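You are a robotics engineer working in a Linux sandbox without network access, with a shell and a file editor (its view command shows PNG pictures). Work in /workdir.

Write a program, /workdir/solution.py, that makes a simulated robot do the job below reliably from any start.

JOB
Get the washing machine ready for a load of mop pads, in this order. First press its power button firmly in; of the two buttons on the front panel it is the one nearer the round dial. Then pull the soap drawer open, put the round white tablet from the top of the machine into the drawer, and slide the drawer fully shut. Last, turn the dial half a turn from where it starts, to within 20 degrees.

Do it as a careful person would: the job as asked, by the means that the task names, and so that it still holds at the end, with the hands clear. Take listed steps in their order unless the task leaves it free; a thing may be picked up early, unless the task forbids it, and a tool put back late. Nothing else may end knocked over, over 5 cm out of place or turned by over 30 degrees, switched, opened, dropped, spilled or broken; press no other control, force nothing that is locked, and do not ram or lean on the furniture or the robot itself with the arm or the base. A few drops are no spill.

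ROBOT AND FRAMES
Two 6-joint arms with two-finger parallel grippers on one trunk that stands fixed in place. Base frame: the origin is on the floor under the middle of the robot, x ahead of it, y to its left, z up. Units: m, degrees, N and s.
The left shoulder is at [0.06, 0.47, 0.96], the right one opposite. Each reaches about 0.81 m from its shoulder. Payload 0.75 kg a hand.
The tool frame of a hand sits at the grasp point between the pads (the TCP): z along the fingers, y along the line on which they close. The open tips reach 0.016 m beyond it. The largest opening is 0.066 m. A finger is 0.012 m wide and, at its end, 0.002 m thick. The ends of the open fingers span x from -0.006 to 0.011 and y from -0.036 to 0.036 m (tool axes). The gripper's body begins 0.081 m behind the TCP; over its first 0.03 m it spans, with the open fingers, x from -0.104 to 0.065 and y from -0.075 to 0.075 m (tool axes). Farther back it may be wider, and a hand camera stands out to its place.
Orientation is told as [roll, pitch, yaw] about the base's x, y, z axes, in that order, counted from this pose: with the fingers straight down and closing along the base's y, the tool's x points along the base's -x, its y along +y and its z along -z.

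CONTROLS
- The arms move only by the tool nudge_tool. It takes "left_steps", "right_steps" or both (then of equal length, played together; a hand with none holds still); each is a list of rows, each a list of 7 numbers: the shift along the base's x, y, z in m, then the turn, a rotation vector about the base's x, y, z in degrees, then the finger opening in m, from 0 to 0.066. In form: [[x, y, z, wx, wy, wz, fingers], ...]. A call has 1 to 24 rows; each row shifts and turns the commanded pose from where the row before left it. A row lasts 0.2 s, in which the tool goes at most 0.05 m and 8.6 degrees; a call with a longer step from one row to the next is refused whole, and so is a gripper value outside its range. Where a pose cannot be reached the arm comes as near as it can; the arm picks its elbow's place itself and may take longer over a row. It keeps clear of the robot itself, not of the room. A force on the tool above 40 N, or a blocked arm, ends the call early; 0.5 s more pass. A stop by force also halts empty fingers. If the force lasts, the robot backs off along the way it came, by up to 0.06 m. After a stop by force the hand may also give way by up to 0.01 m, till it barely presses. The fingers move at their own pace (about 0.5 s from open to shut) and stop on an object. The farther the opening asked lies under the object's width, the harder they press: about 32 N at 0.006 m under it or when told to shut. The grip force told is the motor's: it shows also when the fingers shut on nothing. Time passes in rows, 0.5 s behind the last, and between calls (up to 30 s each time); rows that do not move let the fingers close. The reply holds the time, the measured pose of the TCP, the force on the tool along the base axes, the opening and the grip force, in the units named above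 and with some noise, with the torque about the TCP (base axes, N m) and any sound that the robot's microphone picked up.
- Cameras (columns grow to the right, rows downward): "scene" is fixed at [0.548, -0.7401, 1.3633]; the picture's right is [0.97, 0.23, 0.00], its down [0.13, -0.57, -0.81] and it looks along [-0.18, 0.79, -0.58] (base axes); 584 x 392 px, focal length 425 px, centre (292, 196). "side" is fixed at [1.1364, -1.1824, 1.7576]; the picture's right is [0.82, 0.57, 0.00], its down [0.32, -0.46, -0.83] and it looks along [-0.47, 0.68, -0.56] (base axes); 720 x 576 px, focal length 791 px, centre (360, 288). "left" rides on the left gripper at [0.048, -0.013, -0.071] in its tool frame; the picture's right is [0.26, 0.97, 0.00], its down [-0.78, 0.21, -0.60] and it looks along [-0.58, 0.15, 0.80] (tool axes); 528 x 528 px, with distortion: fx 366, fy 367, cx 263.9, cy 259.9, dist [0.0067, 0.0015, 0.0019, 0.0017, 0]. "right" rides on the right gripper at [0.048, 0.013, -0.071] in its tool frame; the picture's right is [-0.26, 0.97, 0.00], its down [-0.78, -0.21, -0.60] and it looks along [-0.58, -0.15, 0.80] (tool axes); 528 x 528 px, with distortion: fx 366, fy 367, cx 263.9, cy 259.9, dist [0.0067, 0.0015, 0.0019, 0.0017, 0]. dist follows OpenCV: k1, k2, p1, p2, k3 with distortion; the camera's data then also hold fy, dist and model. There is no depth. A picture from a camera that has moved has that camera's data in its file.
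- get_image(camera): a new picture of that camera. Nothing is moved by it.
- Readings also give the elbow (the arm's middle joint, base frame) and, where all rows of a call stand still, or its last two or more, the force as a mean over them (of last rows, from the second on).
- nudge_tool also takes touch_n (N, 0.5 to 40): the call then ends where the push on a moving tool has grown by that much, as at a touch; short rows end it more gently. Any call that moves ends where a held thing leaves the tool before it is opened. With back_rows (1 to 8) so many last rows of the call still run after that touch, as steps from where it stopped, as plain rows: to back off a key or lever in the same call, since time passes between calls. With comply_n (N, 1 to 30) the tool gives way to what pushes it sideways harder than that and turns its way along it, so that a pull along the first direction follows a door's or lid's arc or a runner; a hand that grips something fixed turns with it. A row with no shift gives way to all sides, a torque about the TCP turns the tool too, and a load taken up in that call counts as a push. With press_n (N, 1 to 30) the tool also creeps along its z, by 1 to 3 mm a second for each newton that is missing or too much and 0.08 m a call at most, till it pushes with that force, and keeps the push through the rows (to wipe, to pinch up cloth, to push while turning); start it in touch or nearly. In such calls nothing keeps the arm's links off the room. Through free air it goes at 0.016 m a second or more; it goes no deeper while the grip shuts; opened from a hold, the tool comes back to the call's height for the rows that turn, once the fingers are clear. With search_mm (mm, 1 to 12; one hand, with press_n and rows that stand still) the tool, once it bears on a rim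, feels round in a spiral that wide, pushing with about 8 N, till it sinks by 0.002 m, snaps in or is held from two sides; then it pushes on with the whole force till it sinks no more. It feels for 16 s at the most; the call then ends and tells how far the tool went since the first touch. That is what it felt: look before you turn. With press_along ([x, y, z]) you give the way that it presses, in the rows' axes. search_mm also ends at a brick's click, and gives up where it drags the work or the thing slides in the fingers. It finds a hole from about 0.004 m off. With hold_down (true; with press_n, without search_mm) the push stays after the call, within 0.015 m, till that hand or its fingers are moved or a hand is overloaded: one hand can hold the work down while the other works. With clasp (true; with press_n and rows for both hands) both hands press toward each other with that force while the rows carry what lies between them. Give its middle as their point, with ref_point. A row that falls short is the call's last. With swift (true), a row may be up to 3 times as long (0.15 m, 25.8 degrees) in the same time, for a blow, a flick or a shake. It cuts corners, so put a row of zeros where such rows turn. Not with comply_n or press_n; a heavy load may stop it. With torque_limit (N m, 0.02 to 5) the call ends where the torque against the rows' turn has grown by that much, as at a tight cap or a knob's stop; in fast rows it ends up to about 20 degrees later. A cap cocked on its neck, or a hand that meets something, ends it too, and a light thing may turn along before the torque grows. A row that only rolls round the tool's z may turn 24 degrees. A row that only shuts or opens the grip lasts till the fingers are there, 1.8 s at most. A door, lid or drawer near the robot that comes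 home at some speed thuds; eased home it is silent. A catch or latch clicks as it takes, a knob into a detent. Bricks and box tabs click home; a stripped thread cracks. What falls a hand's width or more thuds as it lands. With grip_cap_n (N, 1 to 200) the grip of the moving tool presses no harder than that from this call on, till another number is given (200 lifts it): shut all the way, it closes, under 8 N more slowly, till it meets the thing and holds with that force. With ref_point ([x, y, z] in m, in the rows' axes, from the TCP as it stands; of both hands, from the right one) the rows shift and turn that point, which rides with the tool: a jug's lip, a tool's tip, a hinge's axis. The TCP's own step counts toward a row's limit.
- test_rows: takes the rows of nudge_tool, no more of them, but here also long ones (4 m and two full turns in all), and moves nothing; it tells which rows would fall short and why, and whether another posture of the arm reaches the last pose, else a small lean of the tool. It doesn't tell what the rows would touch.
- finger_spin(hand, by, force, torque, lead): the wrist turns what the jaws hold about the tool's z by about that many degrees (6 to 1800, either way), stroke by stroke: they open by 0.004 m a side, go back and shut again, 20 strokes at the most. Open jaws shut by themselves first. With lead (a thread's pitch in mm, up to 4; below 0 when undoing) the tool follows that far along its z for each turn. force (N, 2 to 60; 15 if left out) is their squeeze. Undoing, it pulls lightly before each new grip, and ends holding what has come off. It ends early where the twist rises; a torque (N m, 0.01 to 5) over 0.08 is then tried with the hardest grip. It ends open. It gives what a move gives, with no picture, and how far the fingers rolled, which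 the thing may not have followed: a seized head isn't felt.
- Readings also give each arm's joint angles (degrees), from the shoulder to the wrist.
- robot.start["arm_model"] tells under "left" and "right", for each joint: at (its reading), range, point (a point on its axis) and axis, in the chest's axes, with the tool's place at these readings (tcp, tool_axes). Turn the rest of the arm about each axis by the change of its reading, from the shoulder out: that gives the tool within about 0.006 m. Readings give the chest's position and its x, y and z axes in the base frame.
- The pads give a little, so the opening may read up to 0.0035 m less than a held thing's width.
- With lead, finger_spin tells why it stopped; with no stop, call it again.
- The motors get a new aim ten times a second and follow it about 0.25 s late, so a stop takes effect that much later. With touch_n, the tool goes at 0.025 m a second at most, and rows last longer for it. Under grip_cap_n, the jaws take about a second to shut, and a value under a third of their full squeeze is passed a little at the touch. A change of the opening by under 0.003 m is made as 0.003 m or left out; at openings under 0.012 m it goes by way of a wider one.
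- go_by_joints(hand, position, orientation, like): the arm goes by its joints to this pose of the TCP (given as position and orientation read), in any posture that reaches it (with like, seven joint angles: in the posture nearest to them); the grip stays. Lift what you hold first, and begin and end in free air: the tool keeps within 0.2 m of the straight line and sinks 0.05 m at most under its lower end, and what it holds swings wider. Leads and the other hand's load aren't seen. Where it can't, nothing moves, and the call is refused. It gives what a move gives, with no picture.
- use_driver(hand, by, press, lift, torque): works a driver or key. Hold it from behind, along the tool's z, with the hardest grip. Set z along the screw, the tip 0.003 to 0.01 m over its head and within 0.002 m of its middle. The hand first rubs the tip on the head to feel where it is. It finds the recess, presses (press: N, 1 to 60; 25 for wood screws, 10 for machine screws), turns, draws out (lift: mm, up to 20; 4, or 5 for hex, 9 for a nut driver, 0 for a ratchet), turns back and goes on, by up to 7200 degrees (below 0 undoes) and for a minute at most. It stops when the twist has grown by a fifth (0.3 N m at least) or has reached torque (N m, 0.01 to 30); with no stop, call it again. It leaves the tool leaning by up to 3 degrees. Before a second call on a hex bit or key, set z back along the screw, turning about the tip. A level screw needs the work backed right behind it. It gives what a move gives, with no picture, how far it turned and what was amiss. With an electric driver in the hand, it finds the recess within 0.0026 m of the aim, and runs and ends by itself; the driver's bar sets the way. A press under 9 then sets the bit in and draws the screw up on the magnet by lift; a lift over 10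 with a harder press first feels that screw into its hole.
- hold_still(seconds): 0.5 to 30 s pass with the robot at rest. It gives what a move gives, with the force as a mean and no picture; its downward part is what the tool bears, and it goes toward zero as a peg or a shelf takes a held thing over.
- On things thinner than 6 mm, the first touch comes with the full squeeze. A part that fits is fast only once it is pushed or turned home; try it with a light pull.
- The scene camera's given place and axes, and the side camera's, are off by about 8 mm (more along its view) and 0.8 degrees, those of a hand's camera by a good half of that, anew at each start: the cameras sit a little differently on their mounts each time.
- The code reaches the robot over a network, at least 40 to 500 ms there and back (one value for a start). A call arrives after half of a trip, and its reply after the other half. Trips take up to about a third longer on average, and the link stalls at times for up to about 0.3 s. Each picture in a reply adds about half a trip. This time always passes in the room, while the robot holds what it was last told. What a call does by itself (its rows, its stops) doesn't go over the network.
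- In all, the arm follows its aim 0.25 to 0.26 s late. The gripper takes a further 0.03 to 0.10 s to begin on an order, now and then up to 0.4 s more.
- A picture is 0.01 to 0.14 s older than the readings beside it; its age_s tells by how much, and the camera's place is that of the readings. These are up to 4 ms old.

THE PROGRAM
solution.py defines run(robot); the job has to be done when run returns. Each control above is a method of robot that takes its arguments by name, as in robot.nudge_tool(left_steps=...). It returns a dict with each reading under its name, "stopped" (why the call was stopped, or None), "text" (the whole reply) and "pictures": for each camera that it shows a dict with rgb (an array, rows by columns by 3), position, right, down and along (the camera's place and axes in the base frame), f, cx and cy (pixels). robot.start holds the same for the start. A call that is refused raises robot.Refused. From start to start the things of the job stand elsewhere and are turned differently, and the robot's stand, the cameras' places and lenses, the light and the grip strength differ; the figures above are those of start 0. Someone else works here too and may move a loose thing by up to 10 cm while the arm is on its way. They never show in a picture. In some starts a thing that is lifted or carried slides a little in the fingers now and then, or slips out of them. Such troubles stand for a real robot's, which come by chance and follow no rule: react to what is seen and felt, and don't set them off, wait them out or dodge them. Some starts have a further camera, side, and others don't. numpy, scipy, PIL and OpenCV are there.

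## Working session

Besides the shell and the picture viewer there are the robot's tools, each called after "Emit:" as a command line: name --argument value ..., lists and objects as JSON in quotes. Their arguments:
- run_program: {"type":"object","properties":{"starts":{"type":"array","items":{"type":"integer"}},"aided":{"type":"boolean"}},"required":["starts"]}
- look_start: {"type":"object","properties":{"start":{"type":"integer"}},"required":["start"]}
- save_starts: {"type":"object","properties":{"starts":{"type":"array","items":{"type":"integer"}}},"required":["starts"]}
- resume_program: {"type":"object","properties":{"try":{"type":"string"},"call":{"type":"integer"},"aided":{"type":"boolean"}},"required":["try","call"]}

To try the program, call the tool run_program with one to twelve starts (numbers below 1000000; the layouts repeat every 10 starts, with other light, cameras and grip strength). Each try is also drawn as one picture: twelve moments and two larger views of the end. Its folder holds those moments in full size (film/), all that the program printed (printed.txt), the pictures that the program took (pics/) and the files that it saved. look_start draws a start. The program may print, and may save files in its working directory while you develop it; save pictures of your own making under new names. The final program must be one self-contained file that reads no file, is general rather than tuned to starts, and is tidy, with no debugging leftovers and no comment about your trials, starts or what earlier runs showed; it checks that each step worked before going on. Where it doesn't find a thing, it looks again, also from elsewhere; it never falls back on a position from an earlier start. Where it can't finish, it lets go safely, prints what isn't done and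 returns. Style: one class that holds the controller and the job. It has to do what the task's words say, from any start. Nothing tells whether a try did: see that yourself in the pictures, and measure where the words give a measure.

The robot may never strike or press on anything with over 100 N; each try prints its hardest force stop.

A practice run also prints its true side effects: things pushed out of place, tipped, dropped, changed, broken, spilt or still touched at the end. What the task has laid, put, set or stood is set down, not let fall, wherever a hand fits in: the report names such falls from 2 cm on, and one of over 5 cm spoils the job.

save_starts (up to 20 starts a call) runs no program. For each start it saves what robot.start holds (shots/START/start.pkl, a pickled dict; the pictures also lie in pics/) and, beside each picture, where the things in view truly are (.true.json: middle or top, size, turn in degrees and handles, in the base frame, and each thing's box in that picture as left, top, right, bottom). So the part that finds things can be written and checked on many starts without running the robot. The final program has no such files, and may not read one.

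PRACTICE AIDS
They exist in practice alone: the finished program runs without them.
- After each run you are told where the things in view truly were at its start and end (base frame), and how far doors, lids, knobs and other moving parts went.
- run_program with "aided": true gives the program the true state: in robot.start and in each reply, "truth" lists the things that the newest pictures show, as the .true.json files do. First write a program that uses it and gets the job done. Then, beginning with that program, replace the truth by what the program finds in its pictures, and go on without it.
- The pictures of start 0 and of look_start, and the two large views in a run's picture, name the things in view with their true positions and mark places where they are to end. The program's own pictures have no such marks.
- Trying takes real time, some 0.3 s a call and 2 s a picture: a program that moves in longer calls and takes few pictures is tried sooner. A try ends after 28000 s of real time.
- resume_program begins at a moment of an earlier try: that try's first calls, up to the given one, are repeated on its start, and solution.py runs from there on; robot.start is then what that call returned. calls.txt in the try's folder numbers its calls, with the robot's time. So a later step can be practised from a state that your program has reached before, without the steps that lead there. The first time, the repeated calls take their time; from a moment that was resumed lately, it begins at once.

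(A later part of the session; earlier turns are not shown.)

```bash
cd /workdir && cat src/c_see.py
```

```text
    # ---- Fitting edges to pictures ----

    @staticmethod
    def edge(start, end, dark, face, flank=(0, 0, 0), slack=0.001, spacing=0.004):
        """Points along a straight edge that is darker toward dark.

        It shows when face is turned to the camera or, given a flank, when just one of them is.
        """
        start, end = np.array(start, float), np.array(end, float)
        count = int(np.linalg.norm(end - start) / spacing) + 1
        places = start + np.outer((np.arange(count) + 0.5) / count, end - start)
        return np.c_[places, np.tile(np.r_[(end - start) / count, dark, face, flank, slack], (count, 1))]

    @staticmethod
    def ring(middle, face, radius, slack, count, lean=0.0):
        """Points along a round edge that is darker inside; with lean, its face slopes outward."""
        first = np.cross(face, [0.6, 0.48, 0.64])
        out = np.array([spin(face * 360 * k / count) @ first for k in range(count)]) / np.linalg.norm(first)
        return np.c_[middle + radius * out, np.cross(face, out) * 2 * np.pi * radius / count,
                     -out, (1 - lean) * face + lean * out, 0 * out, np.full(count, slack)]

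    @staticmethod
    def model(parts, solids=()):
        """Edges joined into one model; solids are boxes (low and high corner) that may hide them."""
        table = np.vstack(parts)
        return Bag(places=table[:, :3], along=table[:, 3:6], dark=table[:, 6:9], face=table[:, 9:12],
                   flank=table[:, 12:15], slack=table[:, 15], solids=np.reshape(solids, (-1, 2, 3)),
                   part=np.repeat(np.arange(len(parts)), [len(part) for part in parts]))

    def finger_model(self, width):
        """The outline of the fingers' ends, in the tool's frame."""
        parts = []
        for side in (-1, 1):
            near, far = (np.array([x, side * width / 2, TIP[2]]) for x in (0.0078, -0.0021))
            outer, inner = np.array([0.199, side * 0.442, -1]), np.array([-0.352, side * 0.096, -1])
            corner = near + [0, side * 0.0015, 0]
            for start, end, dark in ((near - 0.001 * X, far + 0.001 * X, -Z),
                                     (corner + 0.002 * outer, corner + 0.025 * outer, -X),
                                     (far + 0.002 * inner, far + 0.045 * inner, side * Y)):
                parts.append(self.edge(start, end, dark, -Z, slack=0.0003, spacing=0.001))
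        return self.model(parts)

    def drawer_edges(self, out, across=False):
        """The drawer's edges when it is that far out; with across, only those that tell how far."""
        edge, low = self.edge, HANDLE_Z - HANDLE_HEIGHT / 2
        parts = [edge(*((x, HANDLE_Y - out, low) for x in HANDLE_X), -Z, -Y)]
        if out < 0.015:
            parts += [edge(*((x, PANEL_Y - out, z) for x in DRAWER_X), dark, -Y, slack=0.0012)
                      for z, dark in ((PANEL_TOP, Z), (PANEL_LOW, -Z))]
            return parts + [edge(*((DRAWER_X[1], PANEL_Y - out, z) for z in (0.733, 0.821)), X, -Y)]
        parts += [edge(*((x, y - out, DRAWER_TOP) for x in DRAWER_X), dark, Z) for y, dark in zip(DRAWER_Y, (-Y, Y))]
        for wall, side in product(() if across else TUB_WALLS, (-1, 1)):
            ends = ((wall + side * 0.0015, y, TUB_RIM) for y in (0.03 - out, min(-0.001, 0.17 - out)))
            parts.append(edge(*ends, side * X, Z))
        return parts

    @staticmethod
    def solids(out):
        """Boxes just inside the body, door, dial and the drawer's front, tub and handle."""
        return [(-0.297, 0.009, 0, 0.297, 0.549, 0.847),
                (-0.19, -0.045, 0.32, 0.19, 0, 0.57), (-0.12, -0.045, 0.25, 0.12, 0, 0.635),
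                (-0.02, -0.018, 0.756, 0.02, 0, 0.796),
                (-0.294, 0.007 - out, 0.732, -0.083, 0.014 - out, 0.822),
                (-0.271, 0.006 - out, 0.74, -0.101, 0.02, 0.809),
                (-0.241, -0.022 - out, 0.748, -0.131, 0.006 - out, 0.763)]

    def machine_model(self):
        """The edges of the display, lid, body, panel, door, dial and drawer."""
        edge, half, parts = self.edge, HALF_WIDTH, []
        lid = [(x, y, LID) for x, y in ((-0.2988, 0.0068), (0.2988, 0.0068), (0.2988, DEPTH), (-0.2988, DEPTH))]
        for k, outward in enumerate((-Y, X, Y, -X)):
            parts.append(edge(DISPLAY[k - 4], DISPLAY[k - 3], (Z, -X, -Z, X)[k], -Y, slack=0.0004, spacing=0.002))
            parts.append(edge(lid[k - 4], lid[k - 3], outward + Z, outward, Z, slack=0.0015))
        for side in (-1, 1):
            x, flank = side * half, side * X
            parts += [edge((x, 0.0015, 0.03), (x, 0.0015, 0.72), flank - Y, -Y, flank, 0.0015, 0.006),
                      edge((x, DEPTH, 0.03), (x, DEPTH, 0.82), flank + Y, Y, flank, 0.003, 0.016),
                      edge((x, 0, 0.022), (x, DEPTH, 0.022), -Z, flank, slack=0.004, spacing=0.016)]
        parts.append(edge((-half, 0, 0.022), (half, 0, 0.022), -Z, -Y, slack=0.004, spacing=0.016))
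        left = -0.29 if self.drawer < 0.015 else -0.07
        for start, y, z, dark in ((-0.07, PANEL_Y, PANEL_TOP, Z), (-0.07, PANEL_Y, PANEL_LOW, -Z),
                                  (left, 0.0068, LID_LOW, -Z), (left, 0.0015, BODY_TOP, Z)):
            parts.append(edge((start, y, z), (0.29, y, z), dark, -Y, slack=0.0012))
        parts += [edge((PANEL_LEFT, PANEL_Y, 0.733), (PANEL_LEFT, PANEL_Y, 0.821), -X, -Y),
                  self.ring((0, 0.0026, 0.4432), -Y, 0.23, 0.001, 240, lean=0.7),
                  self.ring(DIAL + 0.0005 * Y, -Y, DIAL_CAP_RADIUS, 0.0005, 50)]
        return self.model(parts + self.drawer_edges(self.drawer), self.solids(self.drawer))

    @staticmethod
    def pixels(view, points):
        """Where points given in the camera's own frame lie in its picture."""
        return points[..., :2] / np.maximum(points[..., 2:], 1e-3) * view.focus + view.centre

    @staticmethod
    def find_edges(view, shade):
        """Give the view its gradients and, for each direction, the distance to such an edge."""
        view.slope = np.dstack([cv2.Sobel(shade, cv2.CV_32F, 1, 0), cv2.Sobel(shade, cv2.CV_32F, 0, 1)]) / 8
        smooth = cv2.GaussianBlur(view.slope, (0, 0), 0.9) * (40 / view.faint)
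        edges = cv2.Canny(*cv2.split(smooth.astype(np.int16)), 43, 72, L2gradient=True) > 0
        heading = np.arctan2(-smooth[..., 1], -smooth[..., 0]) * DIRECTIONS / (2 * np.pi)
        view.distance = np.zeros((DIRECTIONS, *edges.shape), np.uint8)
        for k in range(DIRECTIONS):
            alike = np.abs((heading - k + DIRECTIONS / 2) % DIRECTIONS - DIRECTIONS / 2) < 0.9
            _, labels, stats, _ = cv2.connectedComponentsWithStats((edges & alike & view.free).astype(np.uint8))
            stray = stats[:, cv2.CC_STAT_AREA] < 7
            stray[0] = True
            view.distance[k] = cv2.distanceTransform(stray[labels].astype(np.uint8), cv2.DIST_L2, 3).clip(0, 255)

    def sight(self, view, model, camera, margin=0):
        """The model's points in sight: their numbers, pixels, normals, lengths and weights."""
        rays = camera[:3, 3] - model.places
        local = -rays @ camera[:3, :3]
        at, size = self.pixels(view, local), np.array(view.free.shape[::-1])
        facing = (model.face * rays).sum(1) / np.linalg.norm(rays, axis=1)
        seen = np.where(model.flank.any(1), (facing > 0) != ((model.flank * rays).sum(1) > 0), facing > 0.15)
        seen &= (local[:, 2] > 0.02) & ((at > 3 - margin) & (at < size - 4 + margin)).all(1)
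        which = np.flatnonzero(seen)
        if not margin:
            which = which[view.free[at[which, 1].astype(int), at[which, 0].astype(int)]]
        for solid in model.solids:
            cuts = (solid[:, None] - model.places[which]) / (rays[which] + 1e-9)
            which = which[np.maximum(cuts.min(0).max(1), 0) > np.minimum(cuts.max(0).min(1), 1)]
        local, at = local[which], at[which]
        along = self.pixels(view, local + model.along[which] @ camera[:3, :3]) - at
        length = np.linalg.norm(along, axis=1) + 1e-9
        normal = along[:, ::-1] * [-1, 1] / length[:, None]
        darkward = self.pixels(view, local + 1e-4 * model.dark[which] @ camera[:3, :3]) - at
        normal *= np.sign((darkward * normal).sum(1))[:, None]
        part = model.part[which]
        weight = length / np.sqrt(25 * np.maximum(25, np.bincount(part, length, 1)[part]))
        return Bag(which=which, at=at, local=local, normal=normal, length=length, weight=weight)

    def probes(self, view, model, camera, margin, count=220):
        """An even sample of the points in sight, with the direction of each one's edge."""
        seen = self.sight(view, model, camera, margin)
        if len(seen.which) < 10:
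            return None
        total = np.cumsum(seen.weight * np.minimum(1, 0.0015 / model.slack[seen.which]) ** 0.5)
        picks = np.searchsorted(total, np.linspace(0, total[-1], count + 2)[1:-1])
        heading = np.arctan2(seen.normal[picks, 1], seen.normal[picks, 0]) * DIRECTIONS / (2 * np.pi)
        return Bag(places=model.places[seen.which[picks]], total=total[-1],
                   direction=np.round(heading).astype(int) % DIRECTIONS)

    def agreement(self, view, probes, turns, places, tolerance):
        """How near the probes lie to edges, from 0 to 1, for each of many camera poses."""
        at = np.round(self.pixels(view, (probes.places - places[:, None]) @ turns)).astype(int)
        inside = np.clip(at, 0, np.array(view.free.shape[::-1]) - 1)
        columns, rows = inside[..., 0], inside[..., 1]
        nearness = 1 / (1 + (view.distance[probes.direction, rows, columns] * (2 / tolerance)) ** 2)
        return np.where((inside == at).all(-1) & view.free[rows, columns], nearness, 0.3).mean(1)

    def search(self, view, model, doubt):
        """Likely offsets of the camera from its believed pose, by an evolving random search."""
        probes = self.probes(view, model, view.pose, 40)
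        if probes is None:
            return []
        spread, firmness = np.linalg.cholesky(doubt).T, np.linalg.inv(doubt)
        tries, found = self.random.normal(size=(4000, 6)) @ spread * 1.1, []
        for stage, tolerance in enumerate((24, 16, 11, 8, 5, 3.5, 3.5)):
            turns = Rotation.from_rotvec(tries[:, :3], degrees=True).as_matrix() @ view.pose[:3, :3]
            worth = self.agreement(view, probes, turns, view.pose[:3, 3] + tries[:, 3:], tolerance)
            best = tries[np.argsort(0.004 * (tries @ firmness * tries).sum(1) - worth)[:60]]
            found.append(best[0])
            a, b, c = best[self.random.integers(0, 60, (3, 1200))]
            tries = np.vstack([best, a + 0.35 * (b - c) * self.random.normal(size=(1200, 1))
                               + self.random.normal(size=(1200, 6)) @ spread * 0.25 * 0.7 ** stage])
        return found[2::2]

    @staticmethod
    def nearest_edge(view, seen, reach):
        """For each point, how far along its normal the picture's edge lies, and if there is one."""
        steps = np.arange(-reach - 1, reach + 2.0)
        tangent = seen.normal[:, ::-1] * [-1, 1]
        slope = 0
        for aside in (-2, 0, 2):
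            at = (seen.at + aside * tangent)[:, None] + steps[:, None] * seen.normal[:, None]
            slope = slope + cv2.remap(view.slope, at.astype(np.float32), None, cv2.INTER_LINEAR) / 3
        fall, askew = -(slope * seen.normal[:, None]).sum(2), np.abs((slope * tangent[:, None]).sum(2))
        before, here, after = fall[:, :-2], fall[:, 1:-1], fall[:, 2:]
        peak = (here >= before) & (here > after) & (here > view.faint) & (askew[:, 1:-1] < 0.45 * here)
        worth = peak * np.sqrt(np.abs(here)) * np.exp(-(steps[1:-1] / reach) ** 2)
        best = np.arange(len(worth)), worth.argmax(1)
        bend = np.minimum(before[best] - 2 * here[best] + after[best], -1e-9)
        return steps[1:-1][best[1]] + np.clip((before[best] - after[best]) / bend / 2, -0.5, 0.5), worth[best] > 0

    def refine(self, view, model, doubt, change):
        """Robust least squares for the camera's offset, starting from change."""
        firmness = np.linalg.inv(doubt)
        for reach in (7, 5, 4, 3, 3):
            camera = offset(view.pose, change)
            seen = self.sight(view, model, camera)
            if len(seen.which) < 8:
                return None
            miss, found = self.nearest_edge(view, seen, reach)
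            depth, across = seen.local[:, 2:], seen.normal * view.focus
            inward = (across * seen.local[:, :2]).sum(1, keepdims=True) / depth
            pull = np.c_[across, -inward] / depth @ camera[:3, :3].T
            effect = np.c_[np.radians(np.cross(pull, model.places[seen.which] - camera[:3, 3])), -pull]
            scatter = np.hypot(model.slack[seen.which] * view.focus[0] / depth[:, 0], 0.5)
            step = np.zeros(6)
            for _ in range(4):
                stray = (miss - effect @ step) / np.maximum(1.2 * scatter, 0.3 * reach)
                weight = found * seen.weight / scatter ** 2 / (1 + stray ** 2)
                left = np.linalg.inv(effect.T * weight @ effect + firmness)
                step = left @ (effect.T * weight @ miss - firmness @ change)
            change, miss = change + step, miss - effect @ step
        good = found & (np.abs(miss) < np.maximum(2 * scatter, 1.5))
        share = seen.weight @ good / seen.weight.sum()
        return Bag(change=change, doubt=left, share=share, length=seen.length @ good, amount=seen.weight.sum(),
                   worth=share - 0.004 * change @ firmness @ change)

    def fit(self, view, model, doubt):
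        """The camera's offset that brings the model's edges onto the picture's, or None."""
        fits = [self.refine(view, model, doubt, start) for start in [np.zeros(6)] + self.search(view, model, doubt)]
        return max(filter(None, fits), key=lambda fit: fit.worth, default=None)

    # ---- Looking ----

    @staticmethod
    def develop(picture):
        """A picture without its distortion, with the camera's given pose in the base frame."""
        focus, centre = (picture["f"], picture.get("fy", picture["f"])), (picture["cx"], picture["cy"])
        lens = np.array([[focus[0], 0, centre[0]], [0, focus[1], centre[1]], [0, 0, 1]])
        rgb = np.ascontiguousarray(picture["rgb"], np.uint8)
        if "dist" in picture:
            maps = cv2.initUndistortRectifyMap(lens, np.array(picture["dist"], float), None, lens,
                                               rgb.shape[1::-1], cv2.CV_32F)
            rgb = cv2.remap(rgb, *maps, cv2.INTER_LINEAR, borderMode=cv2.BORDER_REPLICATE)
        axes = Rotation.from_matrix(np.column_stack([picture[axis] for axis in ("right", "down", "along")]))
        logs = np.log(cv2.GaussianBlur(rgb.astype(np.float32), (0, 0), 1) + 25)
        return Bag(rgb=rgb, focus=np.array(focus), centre=np.array(centre), free=np.ones(rgb.shape[:2], bool),
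                   given=pose(axes.as_matrix(), picture["position"]), faint=0.01,
                   light=logs.mean(2), white=1.8 * logs[..., 2] - 0.8 * logs[..., 0])

    def find_mount(self, hand, picture):
        """Find how the camera really sits on the hand, from the outline of the open fingers."""
        view = self.develop(picture)
        view.pose = np.linalg.inv(self.read_pose(hand)) @ view.given
        self.find_edges(view, view.light)
        fit = self.fit(view, self.finger_model(self.width(hand)), np.diag(np.repeat([0.3, 0.0035], 3) ** 2))
        self.arms[hand].given_mount = view.pose
        self.arms[hand].mount = offset(view.pose, fit.change) if fit else view.pose
        return fit is not None and fit.share > 0.7

    def hide_hand(self, view, hand):
        """Mark the fingers, and what they hold, as no part of the scene."""
        arm, mask = self.arms[hand], np.zeros(view.free.shape, np.uint8)
        hulls = [(hull + [0, self.width(hand) / 2, 0]) * [1, side, 1]
                 for hull in (FINGER_HULL[:7], FINGER_HULL[3:]) for side in (-1, 1)]
        if arm.held is not None:
            hulls.append(self.ring((0.003, 0, 0.007), arm.mount[:3, 2], 0.026, 0, 16)[:, :3])
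        for hull in hulls:
            at = self.pixels(view, carried(np.linalg.inv(arm.mount), hull))
            cv2.fillConvexPoly(mask, cv2.convexHull(np.clip(at, -2e4, 2e4).astype(np.int32)), 1)
        view.free = cv2.dilate(mask, np.ones((11, 11), np.uint8)) == 0

    def view(self, camera, picture=None):
        """A picture made ready for fitting, with the camera's believed pose."""
        view = self.develop(picture or self.robot.get_image(camera=camera)["pictures"][camera])
        view.camera = camera
        if camera in HANDS:
            self.hide_hand(view, camera)
        self.find_edges(view, view.white)
        view.pose = self.camera_pose(view)
        return view

    def camera_pose(self, view, error=None):
        """Where a view's camera is believed to be."""
        if view.camera not in HANDS:
            return np.linalg.inv(self.machine) @ view.given
        arm = self.arms[view.camera]
        return self.true_pose(view.camera, view.given @ np.linalg.inv(arm.given_mount), error) @ arm.mount

    def camera_doubt(self, view):
        """Covariance of a camera's pose and, for a hand's, how the arm's errors shift it."""
        if view.camera not in HANDS:
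            return np.diag(np.repeat([0.6, 0.007], 3) ** 2), None
        arm = self.arms[view.camera]
        effect = np.column_stack([difference(view.pose, self.camera_pose(view, arm.error + step)) / 1e-4
                                  for step in 1e-4 * np.eye(9)])
        return effect @ arm.doubt @ effect.T + np.diag(np.repeat([0.15, 0.0005], 3) ** 2), effect

    def register(self, view):
        """Fit the machine to a view, put its pose right and learn the arm's error from it."""
        doubt, effect = self.camera_doubt(view)
        fit = self.fit(view, self.machine_model(), doubt)
        if fit is None or fit.share < 0.45 or fit.length < 200:
            return False
        view.pose = offset(view.pose, fit.change)
        if effect is not None:
            arm = self.arms[view.camera]
            gain = arm.doubt @ effect.T @ np.linalg.inv(doubt)
            arm.error = arm.error + gain @ fit.change
            arm.doubt = arm.doubt - gain @ (doubt - fit.doubt) @ gain.T
        return True
```

```bash
cd /workdir && cat src/d_find.py
```

```text
    def look(self, hand):
        """A registered picture from a hand, which steps back to look again if need be."""
        arm = self.arms[hand]
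        for retreat in (0.03, 0.04, 0):
            view = self.view(hand)
            if self.register(view):
                return view
            arm.doubt = arm.doubt + np.diag((ARM_ERROR / 2) ** 2)
            if self.register(view):
                return view
            self.glide(hand, shifted(backed(self.true_pose(hand), retreat), retreat / 2 * Z))
        raise RuntimeError(f"the {hand} camera does not recognise the machine")

    def look_at(self, favourite, point, what, distances=(0.22, 0.3), pitches=(60, 75, 90)):
        """Take a hand, the favourite if it suits, to where its camera has a point in clear view, and look."""
        options = []
        for hand, yaw, pitch, distance in product(HANDS, range(-120, 121, 20), pitches, distances):
            turn = attitude(yaw, pitch, 0)
            place = point - turn @ [0.048 - 0.42 * distance, 0, distance - 0.071]
            if place[2] > LID + 0.06 or place[1] < -self.drawer - 0.08:
                cost = abs(yaw) / 300 + distance + 0.3 * (hand != favourite)
                options.append(Bag(hand=hand, path=[pose(turn, place)], cost=cost))
        plan = self.choose(options, f"a view of {what}", fingers=True)
        self.go_to(plan)
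        return self.look(plan.hand)

    def all_views(self):
        return [self.view(camera) for camera in self.robot.start["pictures"]]

    # ---- Finding things ----

    @staticmethod
    def stand(x, y, yaw):
        return pose(spin(yaw * Z), (x, y, 0))

    def rough_stands(self, views):
        """The likeliest few places (x, y, yaw) of the machine in the base frame."""
        model = self.machine_model()
        for name in ("places", "along", "dark", "face", "flank", "slack", "part"):
            setattr(model, name, getattr(model, name)[::4])
        model.along, model.solids = model.along * 4, model.solids[:1]

        def best_near(middle, steps, tolerance):
            stands = middle + steps
            back = Rotation.from_euler("z", -stands[:, 2:], degrees=True).as_matrix()
            worth = np.zeros(len(stands))
            for view in views:
                probes = self.probes(view, model, np.linalg.inv(self.stand(*middle)) @ view.given, 30, 90)
                if probes:
                    places = (back @ (view.given[:3, 3] - stands * [1, 1, 0])[..., None])[..., 0]
                    loose = tolerance * (2.5 if view.camera in HANDS else 1)
                    nearness = self.agreement(view, probes, back @ view.given[:3, :3], places, loose)
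                    worth += probes.total * (nearness - 0.3)
            return worth.max(), stands[worth.argmax()]

        cell = np.array(list(product((-2, -1, 0, 1, 2), (-2, -1, 0, 1, 2), (-1, 0, 1)))) * [0.02, 0.02, 4]
        found = [best_near(np.array(middle), cell, 16) for middle in
                 product(np.arange(0.4, 0.85, 0.1), np.arange(-0.4, 0.45, 0.1), range(-174, 0, 12))]
        found = sorted(found, key=lambda item: -item[0])[:30]
        found = [best_near(best_near(middle, cell / 2, 11)[1], cell / 4, 8) for _, middle in found]
        stands = []
        for _, middle in sorted(found, key=lambda item: -item[0]):
            if all((np.abs(middle - other) > [0.04, 0.04, 6]).any() for other in stands):
                stands.append(middle)
        return stands[:3]

    def fit_stand(self, views, stand):
        """Improve a place of the machine from all views; returns how well it fits, and the place."""
        model = self.machine_model()
        for _ in range(2):
            firmness, pull, matched, total = np.diag([1, 1, 1e-3]), np.zeros(3), 0, 1e-9
            for view in views:
                self.machine = self.stand(*stand)
                view.pose = self.camera_pose(view)
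                doubt = self.camera_doubt(view)[0]
                fit = self.fit(view, model, doubt)
                if fit is None:
                    continue
                matched += fit.share * fit.amount
                total += fit.amount
                if fit.share > 0.45:
                    moved = [np.linalg.inv(self.stand(*(stand + step))) @ self.machine for step in 1e-4 * np.eye(3)]
                    effect = np.column_stack([difference(view.pose, move @ view.pose) / 1e-4 for move in moved])
                    gain = effect.T @ np.linalg.inv(doubt)
                    firmness += gain @ (doubt - fit.doubt) @ gain.T
                    pull += gain @ fit.change
            stand = stand + np.linalg.solve(firmness, pull)
        return Bag(stand=stand, share=matched / total, worth=matched - 0.4 * total)

    def find_machine(self):
        """Place the machine from all cameras, and note the tray and the tablet on it."""
        pictures = self.robot.start["pictures"]
        for hand in HANDS:
            self.find_mount(hand, pictures[hand])
        views = [self.view(camera, picture) for camera, picture in pictures.items()]
        for swing in (20, -20, None):
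            fits = [self.fit_stand(views, stand) for stand in self.rough_stands(views)]
            best = max(fits, key=lambda fit: fit.worth)
            self.machine = self.stand(*best.stand)
            if best.share > 0.65 and best.worth > 10:
                self.survey_lid(views)
                return
            if swing is None:
                raise RuntimeError("the machine was not found")
            for hand in HANDS:
                self.go_by_joints(hand, PARKED + [25 + swing, 0, 0, 0, -10, 25])
            views = self.all_views()

    @staticmethod
    def on_level(view, height, low, high):
        """Every third pixel that shows a level rectangle steeply enough: rows, columns and places."""
        rows, columns = (3 * index for index in np.nonzero(view.free[::3, ::3]))
        rays = np.c_[(np.c_[columns, rows] - view.centre) / view.focus, np.ones(len(rows))] @ view.pose[:3, :3].T
        rays /= np.linalg.norm(rays, axis=1, keepdims=True)
        places = view.pose[:3, 3] + rays * (height - view.pose[2, 3]) / np.minimum(rays[:, 2:], -0.01)
        inside = (places[:, :2] > low).all(1) & (places[:, :2] < high).all(1)
        inside &= (rays[:, 2] < -0.25) & (view.pose[2, 3] > height)
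        return rows[inside], columns[inside], places[inside]

    @staticmethod
    def find_grain(view, distance):
        """Give the view its fine edges, whatever their contrast: by doubled angle, and by direction."""
        def blur(image, width):
            return cv2.GaussianBlur(image, (0, 0), width * np.clip(0.25 / distance, 1, 2))

        fine = blur(view.light, 0.6) - blur(view.light, 3)
        dx, dy = cv2.Sobel(fine, cv2.CV_32F, 1, 0), cv2.Sobel(fine, cv2.CV_32F, 0, 1)
        energy = dx * dx + dy * dy
        usual = 0.3 * blur(energy, 1) + 0.7 * blur(energy, 3.5) + 0.3 * np.median(energy) + 1e-9
        view.grain = view.free[..., None] * np.dstack([
            blur(dx * dx - dy * dy, 1) / usual, blur(2 * dx * dy, 1) / usual, dx / usual ** 0.5, dy / usual ** 0.5])

    def tablet_scores(self, view, middles, axis):
        """How well a view shows the tablet at each of many places: about 1 if clearly, 0.5 by chance.

        The outline is made of the near face's rim, the far face's visible arc and the two flanks.
        """
        rays = (view.pose[:3, 3] - middles)[:, None]
        height = (rays @ axis)[..., None]
        up, near = axis * np.sign(height), rays - height * axis
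        reach = np.linalg.norm(near, axis=2, keepdims=True)
        near, side = near / reach, np.cross(up, near / reach)
        flank = np.arccos(np.minimum(1, TABLET_RADIUS / reach))
        angle = (np.r_[np.linspace(-np.pi, np.pi, 24, endpoint=False), np.zeros(17)][:, None]
                 + np.r_[np.zeros(24), np.linspace(-1, 1, 11), np.repeat([-1, 1], 3)][:, None] * flank)
        level = np.r_[np.full(24, 0.92), np.full(11, -0.92), [-0.6, 0, 0.6] * 2][:, None] * TABLET_HEIGHT / 2
        outward = np.cos(angle) * near + np.sin(angle) * side
        places = middles[:, None] + level * up + 0.97 * TABLET_RADIUS * outward
        along = np.cos(angle) * side - np.sin(angle) * near
        along[:, 35:] = up
        to_camera = np.linalg.inv(view.pose)
        at, ahead = (self.pixels(view, carried(to_camera, places + step * along)) for step in (0, 0.001))
        u, v = np.moveaxis((ahead - at) / (np.linalg.norm(ahead - at, axis=2, keepdims=True) + 1e-9), 2, 0)
        grain = cv2.remap(view.grain, np.clip(at, -9, 1e4).astype(np.float32), None, cv2.INTER_LINEAR)
        aligned = (v * v - u * u) * grain[..., 0] - 2 * u * v * grain[..., 1]
        brighter_face = (v * grain[..., 2] - u * grain[..., 3])[:, 7:18]
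        return 0.8 * aligned.mean(1) + 0.2 * brighter_face.mean(1)

    def measure_tablet(self, view, guess, axis, slack, count=200):
        """The place within about slack of a guess where a view shows the tablet best, and its score."""
        tries = guess + self.random.normal(size=(3 * count, 3)) * slack
        for stage in range(6):
            scores = self.tablet_scores(view, tries, axis)
            order = np.argsort(0.015 * (((tries - guess) / slack) ** 2).sum(1) - scores)[:15]
            best = Bag(middle=tries[order[0]], score=scores[order[0]], view=view)
            a, b, c = tries[order[self.random.integers(0, 15, (3, count))]]
            tries = np.vstack([tries[order], a + 0.5 * (b - c) * self.random.normal(size=(count, 1))
                               + self.random.normal(size=(count, 3)) * slack * 0.2 * 0.6 ** stage])
        return best

    def spot_tablet(self, views, floor, low, high):
        """The middle of the tablet, lying on a floor between two corners; None if it is not seen."""
        found = []
        for view in views:
            places = self.on_level(view, floor + TABLET_HEIGHT / 2, low, high)[2]
            if not len(places):
                continue
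            self.find_grain(view, view.pose[2, 3] - floor)
            scores = np.concatenate([self.tablet_scores(view, part, Z)
                                     for part in np.array_split(places, len(places) // 5000 + 1)])
            for _ in range(4):
                if scores.max() < 0.3:
                    break
                guess = places[scores.argmax()]
                found.append(self.measure_tablet(view, guess, Z, np.full(3, 0.003)))
                scores[np.linalg.norm(places - guess, axis=1) < 0.03] = 0
        found = [one for one in found if one.score > 0.55]
        groups = [[other for other in found if np.linalg.norm(other.middle - one.middle) < 0.022] for one in found]
        group = max(groups, key=lambda group: sum(one.score - 0.55 for one in group), default=[])
        if sum(one.score - 0.55 for one in group) < 0.22:
            return None
        return max(group, key=lambda one: one.score / np.linalg.norm(one.view.pose[:3, 3] - one.middle)).middle

    def survey_lid(self, views):
        """Note where the teal tray and the tablet are on the lid."""
        teal = []
        for view in views:
            view.pose = self.camera_pose(view)
            if self.register(view):
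                rgb = view.rgb.astype(float)
                tinted = (rgb[..., 1:].min(2) > 1.3 * rgb[..., 0] + 6).astype(np.uint8)
                tinted = cv2.morphologyEx(tinted, cv2.MORPH_OPEN, np.ones((5, 5)))
                rows, columns, places = self.on_level(view, LID + 0.02, *LID_CORNERS)
                teal += list(places[tinted[rows, columns] > 0, :2])
        if len(teal) > 20:
            self.tray = np.percentile(teal, [0.5, 99.5], axis=0) + [[-0.004], [0.004]]
        self.tablet = self.spot_tablet(views, LID, *LID_CORNERS)

    def measure_drawer(self, view):
        """How far the drawer is out in a registered picture, or None if it is not seen."""
        best, needed = None, 0.8
        for out in np.arange(0, 0.205, 0.002):
            model = self.model(self.drawer_edges(out, across=True), self.solids(out))
            probes = self.probes(view, model, view.pose, 0)
            if probes:
                nearness = self.agreement(view, probes, view.pose[None, :3, :3], view.pose[None, :3, 3], 5)[0]
                if probes.total * (nearness - 0.3) > needed:
                    best, needed = out, probes.total * (nearness - 0.3)
        return best

    def display_is_lit(self, view):
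        places = np.array([(x, 0, z) for x in np.arange(0.14, 0.27, 0.001) for z in np.arange(0.786, 0.806, 0.001)])
        red = self.colours(view, places)[1][:, 0]
        return len(red) > 200 and np.percentile(red, 97) > np.median(red) + 110

    def pointer_angle(self, view):
        """Where the dial's red mark points, clockwise from the top; None if it is not seen."""
        angles, radii = np.array(list(product(np.radians(np.arange(360)), np.arange(0.011, 0.022, 0.001)))).T
        places = DIAL - 0.001 * Y + radii[:, None] * np.c_[np.sin(angles), 0 * angles, np.cos(angles)]
        seen, rgb = self.colours(view, places)
        red = rgb[:, 0] > 2 * rgb[:, 1] + 8
        mean = np.exp(1j * angles[seen][red]).sum()
        return np.degrees(np.angle(mean)) if abs(mean) > max(25, 0.85 * red.sum()) else None

    def colours(self, view, places):
        """Which of the places are in view, and their colours."""
        at = self.pixels(view, carried(np.linalg.inv(view.pose), places)).round().astype(int)
        seen = ((at >= 0) & (at < view.free.shape[::-1])).all(1)
        seen[seen] = view.free[at[seen, 1], at[seen, 0]]
        return seen, view.rgb[at[seen, 1], at[seen, 0]].astype(float)
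```

```bash
cd /workdir && cat src/e_job.py src/z_end.py
```

```text
    # ---- The power button ----

    def plan_power(self):
        options = []
        for hand, yaw, pitch in product(HANDS, range(-40, 41, 10), (12, 20, 28, 36)):
            turn = attitude(yaw, pitch, 0)
            touch = pose(turn, BUTTON - turn @ (TIP - 0.001 * X))
            path = [shifted(backed(touch, 0.11), 0.02 * Z), backed(touch, 0.05), touch, shifted(touch, 0.008 * Y)]
            options.append(Bag(hand=hand, path=path, cost=hypot(yaw, pitch) / 70))
        return self.choose(options, "the power button")

    def press_power(self):
        """Press the button with the shut fingers' tips, till the display is seen to be lit."""
        for _ in range(3):
            plan = self.plan_power()
            hand = plan.hand
            self.close_in(plan)
            self.grip(hand, 0)
            self.press(hand, plan.path[2], 0.014)
            self.back_off(hand, shifted(plan.path[2], -0.02 * Y), plan.path[1])
            self.grip(hand, OPEN)
            self.glide(hand, plan.path[0])
            if self.display_is_lit(self.look(hand)):
                return
            if self.display_is_lit(self.look_at(hand, DISPLAY.mean(0), "the display", pitches=(15, 30, 45))):
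                return
        raise RuntimeError("the display does not light up")

    # ---- The drawer ----

    @staticmethod
    def tips_toward(turn, direction, opening):
        """How far the fingertips' corners reach from the TCP in a direction."""
        corners = TIP + np.array(list(product((-0.005, 0.005), (-opening / 2 - 0.002, opening / 2 + 0.002), [0])))
        return (corners @ turn.T @ direction).max()

    def plan_pull(self):
        options = []
        for hand, yaw, pitch, roll, x, out in product(HANDS, range(-42, 43, 7), (0, 8, 16), (-90, 90),
                                                      (-0.152, -0.185, -0.218), (0.19, 0.18, 0.17)):
            turn = attitude(yaw, pitch, roll)
            place = np.array([x, 0, HANDLE_Z]) - turn @ (0.003, 0, 0.006)
            place[1] = -self.drawer - 0.005 - self.tips_toward(turn, Y, 0.048)
            hold = pose(turn, place)
            pulled = shifted(hold, (self.drawer - out) * Y)
            path = [shifted(backed(hold, 0.09), 0.03 * Z), backed(hold, 0.045), hold, pulled, backed(pulled, 0.028)]
            if self.drawer > 0.06:
                path[0] = shifted(backed(hold, 0.045), 0.05 * Z)
            options.append(Bag(hand=hand, path=path, out=out, cost=hypot(yaw, 1.5 * pitch) / 90 + 20 * (0.19 - out)))
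        return self.choose(options, "the drawer's handle")

    def pull_drawer(self, plan):
        """Pinch the handle and pull, each stretch starting from where the runner has taken the hand."""
        hand = plan.hand
        self.close_in(plan)
        self.grip(hand, 0.048)
        self.settle(hand, shifted(plan.path[2], -0.008 * Y))
        self.glide(hand, plan.path[2], step=0.004)
        if abs(self.grip(hand, 0) - HANDLE_HEIGHT) < 0.009:
            shut_at = self.true_pose(hand)[1, 3] + self.drawer
            for _ in range(10):
                stretch = shifted(self.true_pose(hand), -min(plan.out - self.drawer, 0.035) * Y)
                moved = self.glide(hand, stretch, step=0.008, free=False)
                if self.width(hand) < HANDLE_HEIGHT / 2:
                    break
                self.drawer = max(0, shut_at - self.true_pose(hand)[1, 3])
                if not moved or self.drawer > plan.out - 0.004:
                    break
        self.let_go(hand, 0.048)
        self.back_off(hand, backed(self.true_pose(hand), 0.028))

    def check_drawer(self, hand):
        """Look down at the drawer and note how far it is out."""
        for pitches in ((75, 90), (60,), (45, 100)):
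            point = np.array([-0.19, -self.drawer / 2 - 0.01, 0.8])
            out = self.measure_drawer(self.look_at(hand, point, "the drawer", pitches=pitches))
            if out is not None:
                self.drawer = out
                return
        raise RuntimeError("the drawer is not seen")

    def open_drawer(self):
        for _ in range(3):
            plan = self.plan_pull()
            self.pull_drawer(plan)
            self.check_drawer(plan.hand)
            if self.drawer > 0.16:
                return
        raise RuntimeError("the drawer does not come out far enough")

    def plan_push(self, out):
        options = []
        for hand, yaw, pitch, x in product(HANDS, range(-40, 41, 10), (15, 25, 35, 45), (-0.12, -0.185, -0.25)):
            turn = attitude(yaw, pitch, 0)
            place = np.array([x, 0, 0.797]) - turn @ TIP
            place[1] = -self.tips_toward(turn, Y, 0)
            home = pose(turn, place)
            ready = shifted(home, -(out + 0.02) * Y)
            path = [shifted(ready, 0.05 * Z - 0.02 * Y), ready, home, shifted(home, 0.008 * Y)]
            options.append(Bag(hand=hand, path=path, cost=hypot(yaw, pitch) / 100 + abs(x + 0.185)))
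        return self.choose(options, "the drawer's front", out=0)

    def shut_drawer(self):
        """Ease the drawer home with the shut fingers' tips, till it is seen to be flush."""
        for _ in range(3):
            plan = self.plan_push(self.drawer)
            hand, home = plan.hand, plan.path[2]
            self.go_to(plan)
            self.register(self.view(hand))
            self.grip(hand, 0)
            self.settle(hand, plan.path[1], 0.004)
            if self.glide(hand, shifted(home, -0.015 * Y), step=0.007, free=False):
                self.press(hand, home, 0.016)
            short = home[1, 3] - self.true_pose(hand)[1, 3]
            self.drawer = short if short > 0.012 else 0.0
            self.back_off(hand, shifted(self.true_pose(hand), -0.05 * Y))
            self.check_drawer(hand)
            if self.drawer < 0.005:
                self.drawer = 0.0
                return
        raise RuntimeError("the drawer does not shut")

    # ---- The tablet ----

    def find_tablet(self):
        """Find the tablet on the lid, looking from other places if it is not in view."""
        self.survey_lid(self.all_views())
        for hand, x in (("right", 0.15), ("left", -0.15), ("right", -0.1), ("left", 0.1)):
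            if self.tablet is not None:
                return
            with suppress(RuntimeError):
                self.look_at(hand, np.array([x, 0.12, LID]), "the lid", (0.25, 0.35, 0.45), (60, 75))
            self.survey_lid(self.all_views())
        if self.tablet is None:
            raise RuntimeError("the tablet is not on the lid")

    def hold_on(self, turn, middle):
        """The tool pose with these axes that has the lying tablet between the pads."""
        hold = pose(turn, middle - turn @ TIP)
        gap = hold[2, 3] - self.tips_toward(turn, -Z, 0) - (middle[2] - TABLET_HEIGHT / 2)
        return backed(hold, (gap - 0.0035) / turn[2, 2])

    def from_tray(self, places):
        """How far places are outside the tray's rim; below zero if inside."""
        if self.tray is None:
            return np.ones(len(places))
        return np.maximum(self.tray[0] - places[:, :2], places[:, :2] - self.tray[1]).max(1)

    def plan_pick(self, hand, middle):
        options = []
        fingers = np.array([(0, y, z) for y in (-0.04, 0.04) for z in (0.016, -0.002, -0.02)])
        for yaw, pitch in product(range(-180, 180, 15), (90, 80, 70, 62, 55, 49, 43, 38, 35, 33, 28, 22)):
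            hold = self.hold_on(attitude(yaw, pitch, 0), middle)
            gap = np.abs(self.from_tray(carried(hold, fingers))).min()
            path = [shifted(backed(hold, 0.05), 0.035 * Z), backed(hold, 0.04), hold, shifted(hold, 0.035 * Z)]
            options.append(Bag(hand=hand, path=path, cost=(90 - pitch) / 100 + 40 * max(0, 0.015 - gap)))
        return self.best_of(options, bends=(1,)) or self.best_of(options, bends=(-1,))

    def plan_place(self, hand, held):
        """Where the hand sets the tablet down; held is the tablet's pose in the tool's frame."""
        options = []
        for side, twist, lean, nod in product((-90, 90), (0, -8, 8), range(-32, 33, 8), (0, 5)):
            turn = spin(nod * X) @ spin(twist * Z) @ attitude(side, 90 - lean, 0)
            tilt = acos(min(1, abs((turn @ held[:3, 2])[2])))
            height = TABLET_RADIUS * sin(tilt) + TABLET_HEIGHT / 2 * cos(tilt) + 0.003
            middle = np.array([TUB_X + 0.015 * turn[0, 2], -self.drawer / 2, TUB_FLOOR + height])
            down = pose(turn, middle - turn @ held[:3, 3])
            mouth = backed(down, 0.035)
            path = [shifted(mouth, 0.09 * Z), shifted(mouth, 0.035 * Z), mouth, down]
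            cost = tilt / 2 + (lean / 45) ** 2 + abs(twist) / 80 + nod / 50
            options.append(Bag(hand=hand, path=path, cost=cost))
        return self.best_of(options)

    def held_pose(self, tool):
        """The lying tablet's pose in the frame of a tool that grips it, and so centres it."""
        held = np.linalg.inv(tool) @ pose(place=self.tablet)
        held[1, 3] = 0
        return held

    def plan_tablet(self):
        """The pick for a hand that can also reach the drawer or, failing that, for any hand."""
        def worth(pick):
            place = self.plan_place(pick.hand, self.held_pose(pick.path[2]))
            return min(pick.worth, place.worth) if place else pick.worth - 1.5

        plan = max(filter(None, (self.plan_pick(hand, self.tablet) for hand in HANDS)), key=worth, default=None)
        if plan is None:
            raise RuntimeError("no arm can reach the tablet")
        return plan

    def sight_tablet(self, hand):
        """Measure the lying tablet from a hand close by. False if it is no longer where it was."""
        view = self.view(hand)
        self.register(view)
        before, self.tablet = self.tablet, self.spot_tablet([view], LID, *LID_CORNERS)
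        return self.tablet is not None and np.linalg.norm(self.tablet - before) < 0.02

    def pick_tablet(self):
        """Lift the tablet off the lid; returns the hand that holds it, or None."""
        if self.tablet is None:
            self.find_tablet()
        plan = self.plan_tablet()
        hand, turn = plan.hand, plan.path[2][:3, :3]
        self.go_to(plan)
        for distance in (0.05, 0.01):
            if not self.sight_tablet(hand):
                break
            self.settle(hand, backed(self.hold_on(turn, self.tablet), distance))
        else:
            hold = self.hold_on(turn, self.tablet)
            self.glide(hand, hold, step=0.004)
            gripped = abs(self.grip(hand, 0) - 2 * TABLET_RADIUS) < 0.006
            held, self.tablet = self.held_pose(self.true_pose(hand)), None
            if gripped:
                self.arms[hand].held = held
                self.back_off(hand, shifted(hold, 0.035 * Z))
                return hand
            self.let_go(hand, OPEN)
        self.back_off(hand, plan.path[0])
        return None

    def plan_handover(self, giver):
        """Poses in the air for both hands, the taker's fingers across the giver's."""
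        taker, held = self.other(giver), self.arms[giver].held
        side, from_base, plans = 1 if giver == "right" else -1, np.linalg.inv(self.machine), []
        for x, y, yaw, pitch, roll, give_bend in product((0.4, 0.47), (-0.06, 0.06), (10, 25, 40), (-20, 0, 20),
                                                         range(0, 360, 45), (1, -1)):
            give = from_base @ pose(attitude(90 - side * (90 + yaw), pitch, roll), (x, y, LID + 0.19))
            give_ease, give_q = self.ease(giver, [give, backed(give, 0.06)], give_bend)
            if give_ease < 0.8:
                continue
            tablet = give @ held
            axis, across = tablet[:3, 2] * -np.sign(held[2, 2]), give[:3, 1]
            for way, bend in product((1, -1), (1, -1)):
                turn = np.column_stack([way * across, way * np.cross(axis, across), axis])
                take = pose(turn, tablet[:3, 3] - turn @ PADS)
                ease, q = self.ease(taker, [backed(take, 0.1), take], bend)
                if ease > 0.3:
                    worth = min(ease, give_ease) - (abs(give_q[0, 4]) + abs(q[0, 4])) / 1000
                    plans.append(Bag(give_q=give_q[0], take_q=q[0], turn=turn, worth=worth))
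        if not plans:
            raise RuntimeError("the hands cannot meet")
        return max(plans, key=lambda plan: plan.worth)

    def hand_over(self, giver):
        """Pass the tablet to the other hand; returns the hand that had it last."""
        taker, plan = self.other(giver), self.plan_handover(giver)
        self.grip(taker, OPEN)
        self.travel(giver, plan.give_q)
        if not self.has_lost_tablet(giver):
            self.travel(taker, plan.take_q)
        tablet = self.true_pose(giver) @ self.arms[giver].held
        middle = tablet[:3, 3]
        for _ in range(3):
            for distance, slack in ((0.05, 0.01), (0.025, 0.003)):
                if self.has_lost_tablet(giver):
                    return giver
                view = self.view(taker)
                self.find_grain(view, 0.1)
                seen = self.measure_tablet(view, middle, tablet[:3, 2], np.full(3, slack), 1000)
                if seen.score < 0.55:
                    break
                middle = seen.middle
                take = pose(plan.turn, middle - plan.turn @ PADS)
                self.settle(taker, backed(take, distance))
            else:
                self.glide(taker, take, step=0.005)
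                if abs(self.grip(taker, 0) - 2 * TABLET_RADIUS) < 0.006:
                    self.arms[taker].held = pose(place=PADS)
                    self.let_go(giver, OPEN)
                    self.back_off(giver, backed(self.true_pose(giver), 0.06))
                    return taker
                self.let_go(taker, OPEN)
            self.back_off(taker, backed(self.true_pose(taker), 0.03))
        raise RuntimeError("the tablet cannot be passed to the other hand")

    def carry(self, plan):
        """Carry the tablet to the start of a path, low over the lid as far as the arm can."""
        hand, here, options = plan.hand, self.true_pose(plan.hand), []
        if here[1, 3] > 0 and np.sign(self.joints(hand)[4]) == plan.bend:
            for yaw, pitch, x in product(range(-180, 180, 15), (80, 65, 55, 45), (TUB_X, -0.16)):
                via = pose(attitude(yaw, pitch, 0), (x, 0.03, max(here[2, 3], LID + 0.05)))
                turning = sum(np.linalg.norm(difference(via, end)[:3]) for end in (here, plan.path[0]))
                path = [here] + line(here, via, 0.1, 30) + line(via, plan.path[0], 0.06, 30)
                options.append(Bag(hand=hand, path=path, cost=turning / 400 + x - TUB_X))
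        low = self.best_of(options, bends=(plan.bend,))
        self.park(self.other(hand))
        if not (low and self.glide(hand, *low.path[1:])) and not self.has_lost_tablet(hand):
            self.travel(hand, plan.q[0])

    def set_down(self, hand):
        """Lower the tablet into the drawer and let go of it there, unless it is lost on the way."""
        plan = self.plan_place(hand, self.arms[hand].held)
        if plan is None:
            raise RuntimeError("no arm can reach into the drawer")
        self.carry(plan)
        for goal in plan.path[1:3]:
            if self.has_lost_tablet(hand):
                return
            self.register(self.view(hand))
            self.settle(hand, goal, 0.003)
        self.glide(hand, plan.path[3], step=0.004)
        self.let_go(hand, 2 * TABLET_RADIUS + 0.009)
        self.back_off(hand, *plan.path[2::-1])

    def tablet_is_in_drawer(self, hand):
        low, high = np.array([TUB_X - 0.035, 0.03 - self.drawer]), np.array([TUB_X + 0.035, 0.17 - self.drawer])
        for distances, pitches in (((0.2, 0.26), (90, 100)), ((0.23, 0.3), (80, 105))):
            view = self.look_at(hand, np.r_[(low + high) / 2, TUB_FLOOR], "the drawer", distances, pitches)
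            if self.spot_tablet([view], TUB_FLOOR, low, high) is not None:
                return True
        return False

    def load_tablet(self):
        """Bring the tablet to the drawer, picking it up anew if it is moved or slips."""
        self.tablet = None
        for _ in range(8):
            hand = self.pick_tablet()
            if hand is None:
                continue
            if not self.has_lost_tablet(hand) and self.plan_place(hand, self.arms[hand].held) is None:
                hand = self.hand_over(hand)
            if not self.has_lost_tablet(hand):
                self.set_down(hand)
            if self.has_lost_tablet(hand):
                self.arms[hand].held = None
                self.survey_lid(self.all_views())
            if self.tablet is None and self.tablet_is_in_drawer(hand):
                return
        raise RuntimeError("the tablet does not get into the drawer")

    def put_back(self, hand):
        """Lay the held tablet on a free place of the lid."""
        spots = np.array([(x, 0.04, LID + TABLET_HEIGHT / 2 + 0.002) for x in np.linspace(-0.25, 0.25, 7)])
        plans = [self.plan_pick(hand, spot) for spot in spots[self.from_tray(spots) > 0.03]]
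        plan = max(filter(None, plans), key=lambda plan: plan.worth, default=None)
        if plan is None:
            raise RuntimeError("there is nowhere to lay the tablet down")
        self.go_to(plan)
        self.register(self.view(hand))
        self.settle(hand, plan.path[3], 0.003)
        self.glide(hand, plan.path[2], step=0.003)
        self.let_go(hand, OPEN)
        self.back_off(hand, plan.path[3], plan.path[0])

    # ---- The dial ----

    @staticmethod
    def round_dial(start, angle):
        """The pose turned clockwise about the dial's axis."""
        return pose(place=DIAL) @ pose(spin(angle * Y)) @ pose(place=-DIAL) @ start

    def strokes(self, angle, leans, rolls, counts):
        """Ways to grip the dial, leaning off its axis, and turn it by an even part of the angle."""
        for lean, side, roll, count in product(leans, (1, -1), rolls, counts):
            stroke = angle / count
            if count > 1 and abs(stroke) < 12:
                continue
            turn = attitude(0, side * lean, 0)
            place = DIAL - turn @ (0.003 * lean / 37, 0, 0.008)
            place[1] = -0.0055 - self.tips_toward(turn, Y, OPEN)
            angles = roll + np.linspace(0, stroke, int(abs(stroke) / 30) + 3)
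            turning = [self.round_dial(pose(turn, place), part) for part in angles]
            path = [backed(turning[0], 0.09), backed(turning[0], 0.04), *turning, backed(turning[-1], 0.04)]
            yield from (Bag(hand=hand, path=path, stroke=stroke, cost=lean / 60 + count / 15) for hand in HANDS)

    def plan_stroke(self, angle):
        """One or a few long strokes if an arm can make them, else short ones with the hand leaning more."""
        plan = self.best_of(self.strokes(angle, (0, 10, 18), range(0, 360, 15), (1, 2, 3)))
        if plan and plan.ease > 0.4:
            return plan
        return self.choose(self.strokes(angle, range(19, 41, 3), range(0, 360, 6), (1, 2, 3, 4, 5, 6, 8, 12)),
                           "the dial")

    def read_dial(self, hand):
        """The dial's angle, seen from where the hand is or else from farther back."""
        for _ in range(3):
            angle = self.pointer_angle(self.look(hand))
            if angle is not None:
                return angle
            self.glide(hand, backed(self.true_pose(hand), 0.025))
        raise RuntimeError("the dial's mark is not seen")

    def turn_dial(self):
        """Turn the dial in as many strokes as it takes, reading its mark after each."""
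        start, turned, wanted = None, 0, 180
        for _ in range(20):
            plan = self.plan_stroke(wanted - turned)
            hand = plan.hand
            self.close_in(plan)
            if start is None:
                start = self.read_dial(hand)
                if (start + 20) % 360 - 20 + wanted > DIAL_RANGE + 10:
                    wanted = -wanted
                    continue
            self.settle(hand, backed(plan.path[2], 0.008))
            self.glide(hand, plan.path[2], step=0.004)
            if abs(self.grip(hand, 0) - DIAL_WIDTH) < 0.006:
                hold = self.true_pose(hand)
                angles = np.linspace(0, plan.stroke, int(abs(plan.stroke) / 5) + 2)[1:]
                self.glide(hand, *(self.round_dial(hold, angle) for angle in angles), free=False)
            self.let_go(hand, OPEN)
            self.back_off(hand, backed(self.true_pose(hand), 0.04))
            expected = turned + plan.stroke / 2
            turned = expected + (self.read_dial(hand) - start - expected + 180) % 360 - 180
            if abs(wanted - turned) < 9:
                return
        raise RuntimeError(f"the dial has turned by {abs(turned):.0f} degrees")

    # ---- The job ----

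    def clear_hands(self):
        """Put down or let go of whatever is still held, and park both arms."""
        for hand, arm in self.arms.items():
            if arm.held is not None and not self.has_lost_tablet(hand):
                self.put_back(hand)
            elif arm.opening == 0 and self.width(hand) > 0.01:
                self.let_go(hand, min(OPEN, self.width(hand) + 0.025))
        for hand in HANDS:
            self.park(hand)

    def run(self):
        steps = [("find the machine", self.find_machine), ("press the power button", self.press_power),
                 ("open the soap drawer", self.open_drawer), ("put the tablet into the drawer", self.load_tablet),
                 ("shut the drawer", self.shut_drawer), ("turn the dial half a turn", self.turn_dial)]
        try:
            while steps:
                steps[0][1]()
                print(f"Done: {steps.pop(0)[0]}.")
        except Exception as trouble:
            print(f"Stopped: {trouble}. Not done: {', '.join(name for name, _ in steps)}.")
        try:
            self.clear_hands()
        except Exception as trouble:
            print(f"The hands are not clear: {trouble}.")


def run(robot):
    WasherJob(robot).run()
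```

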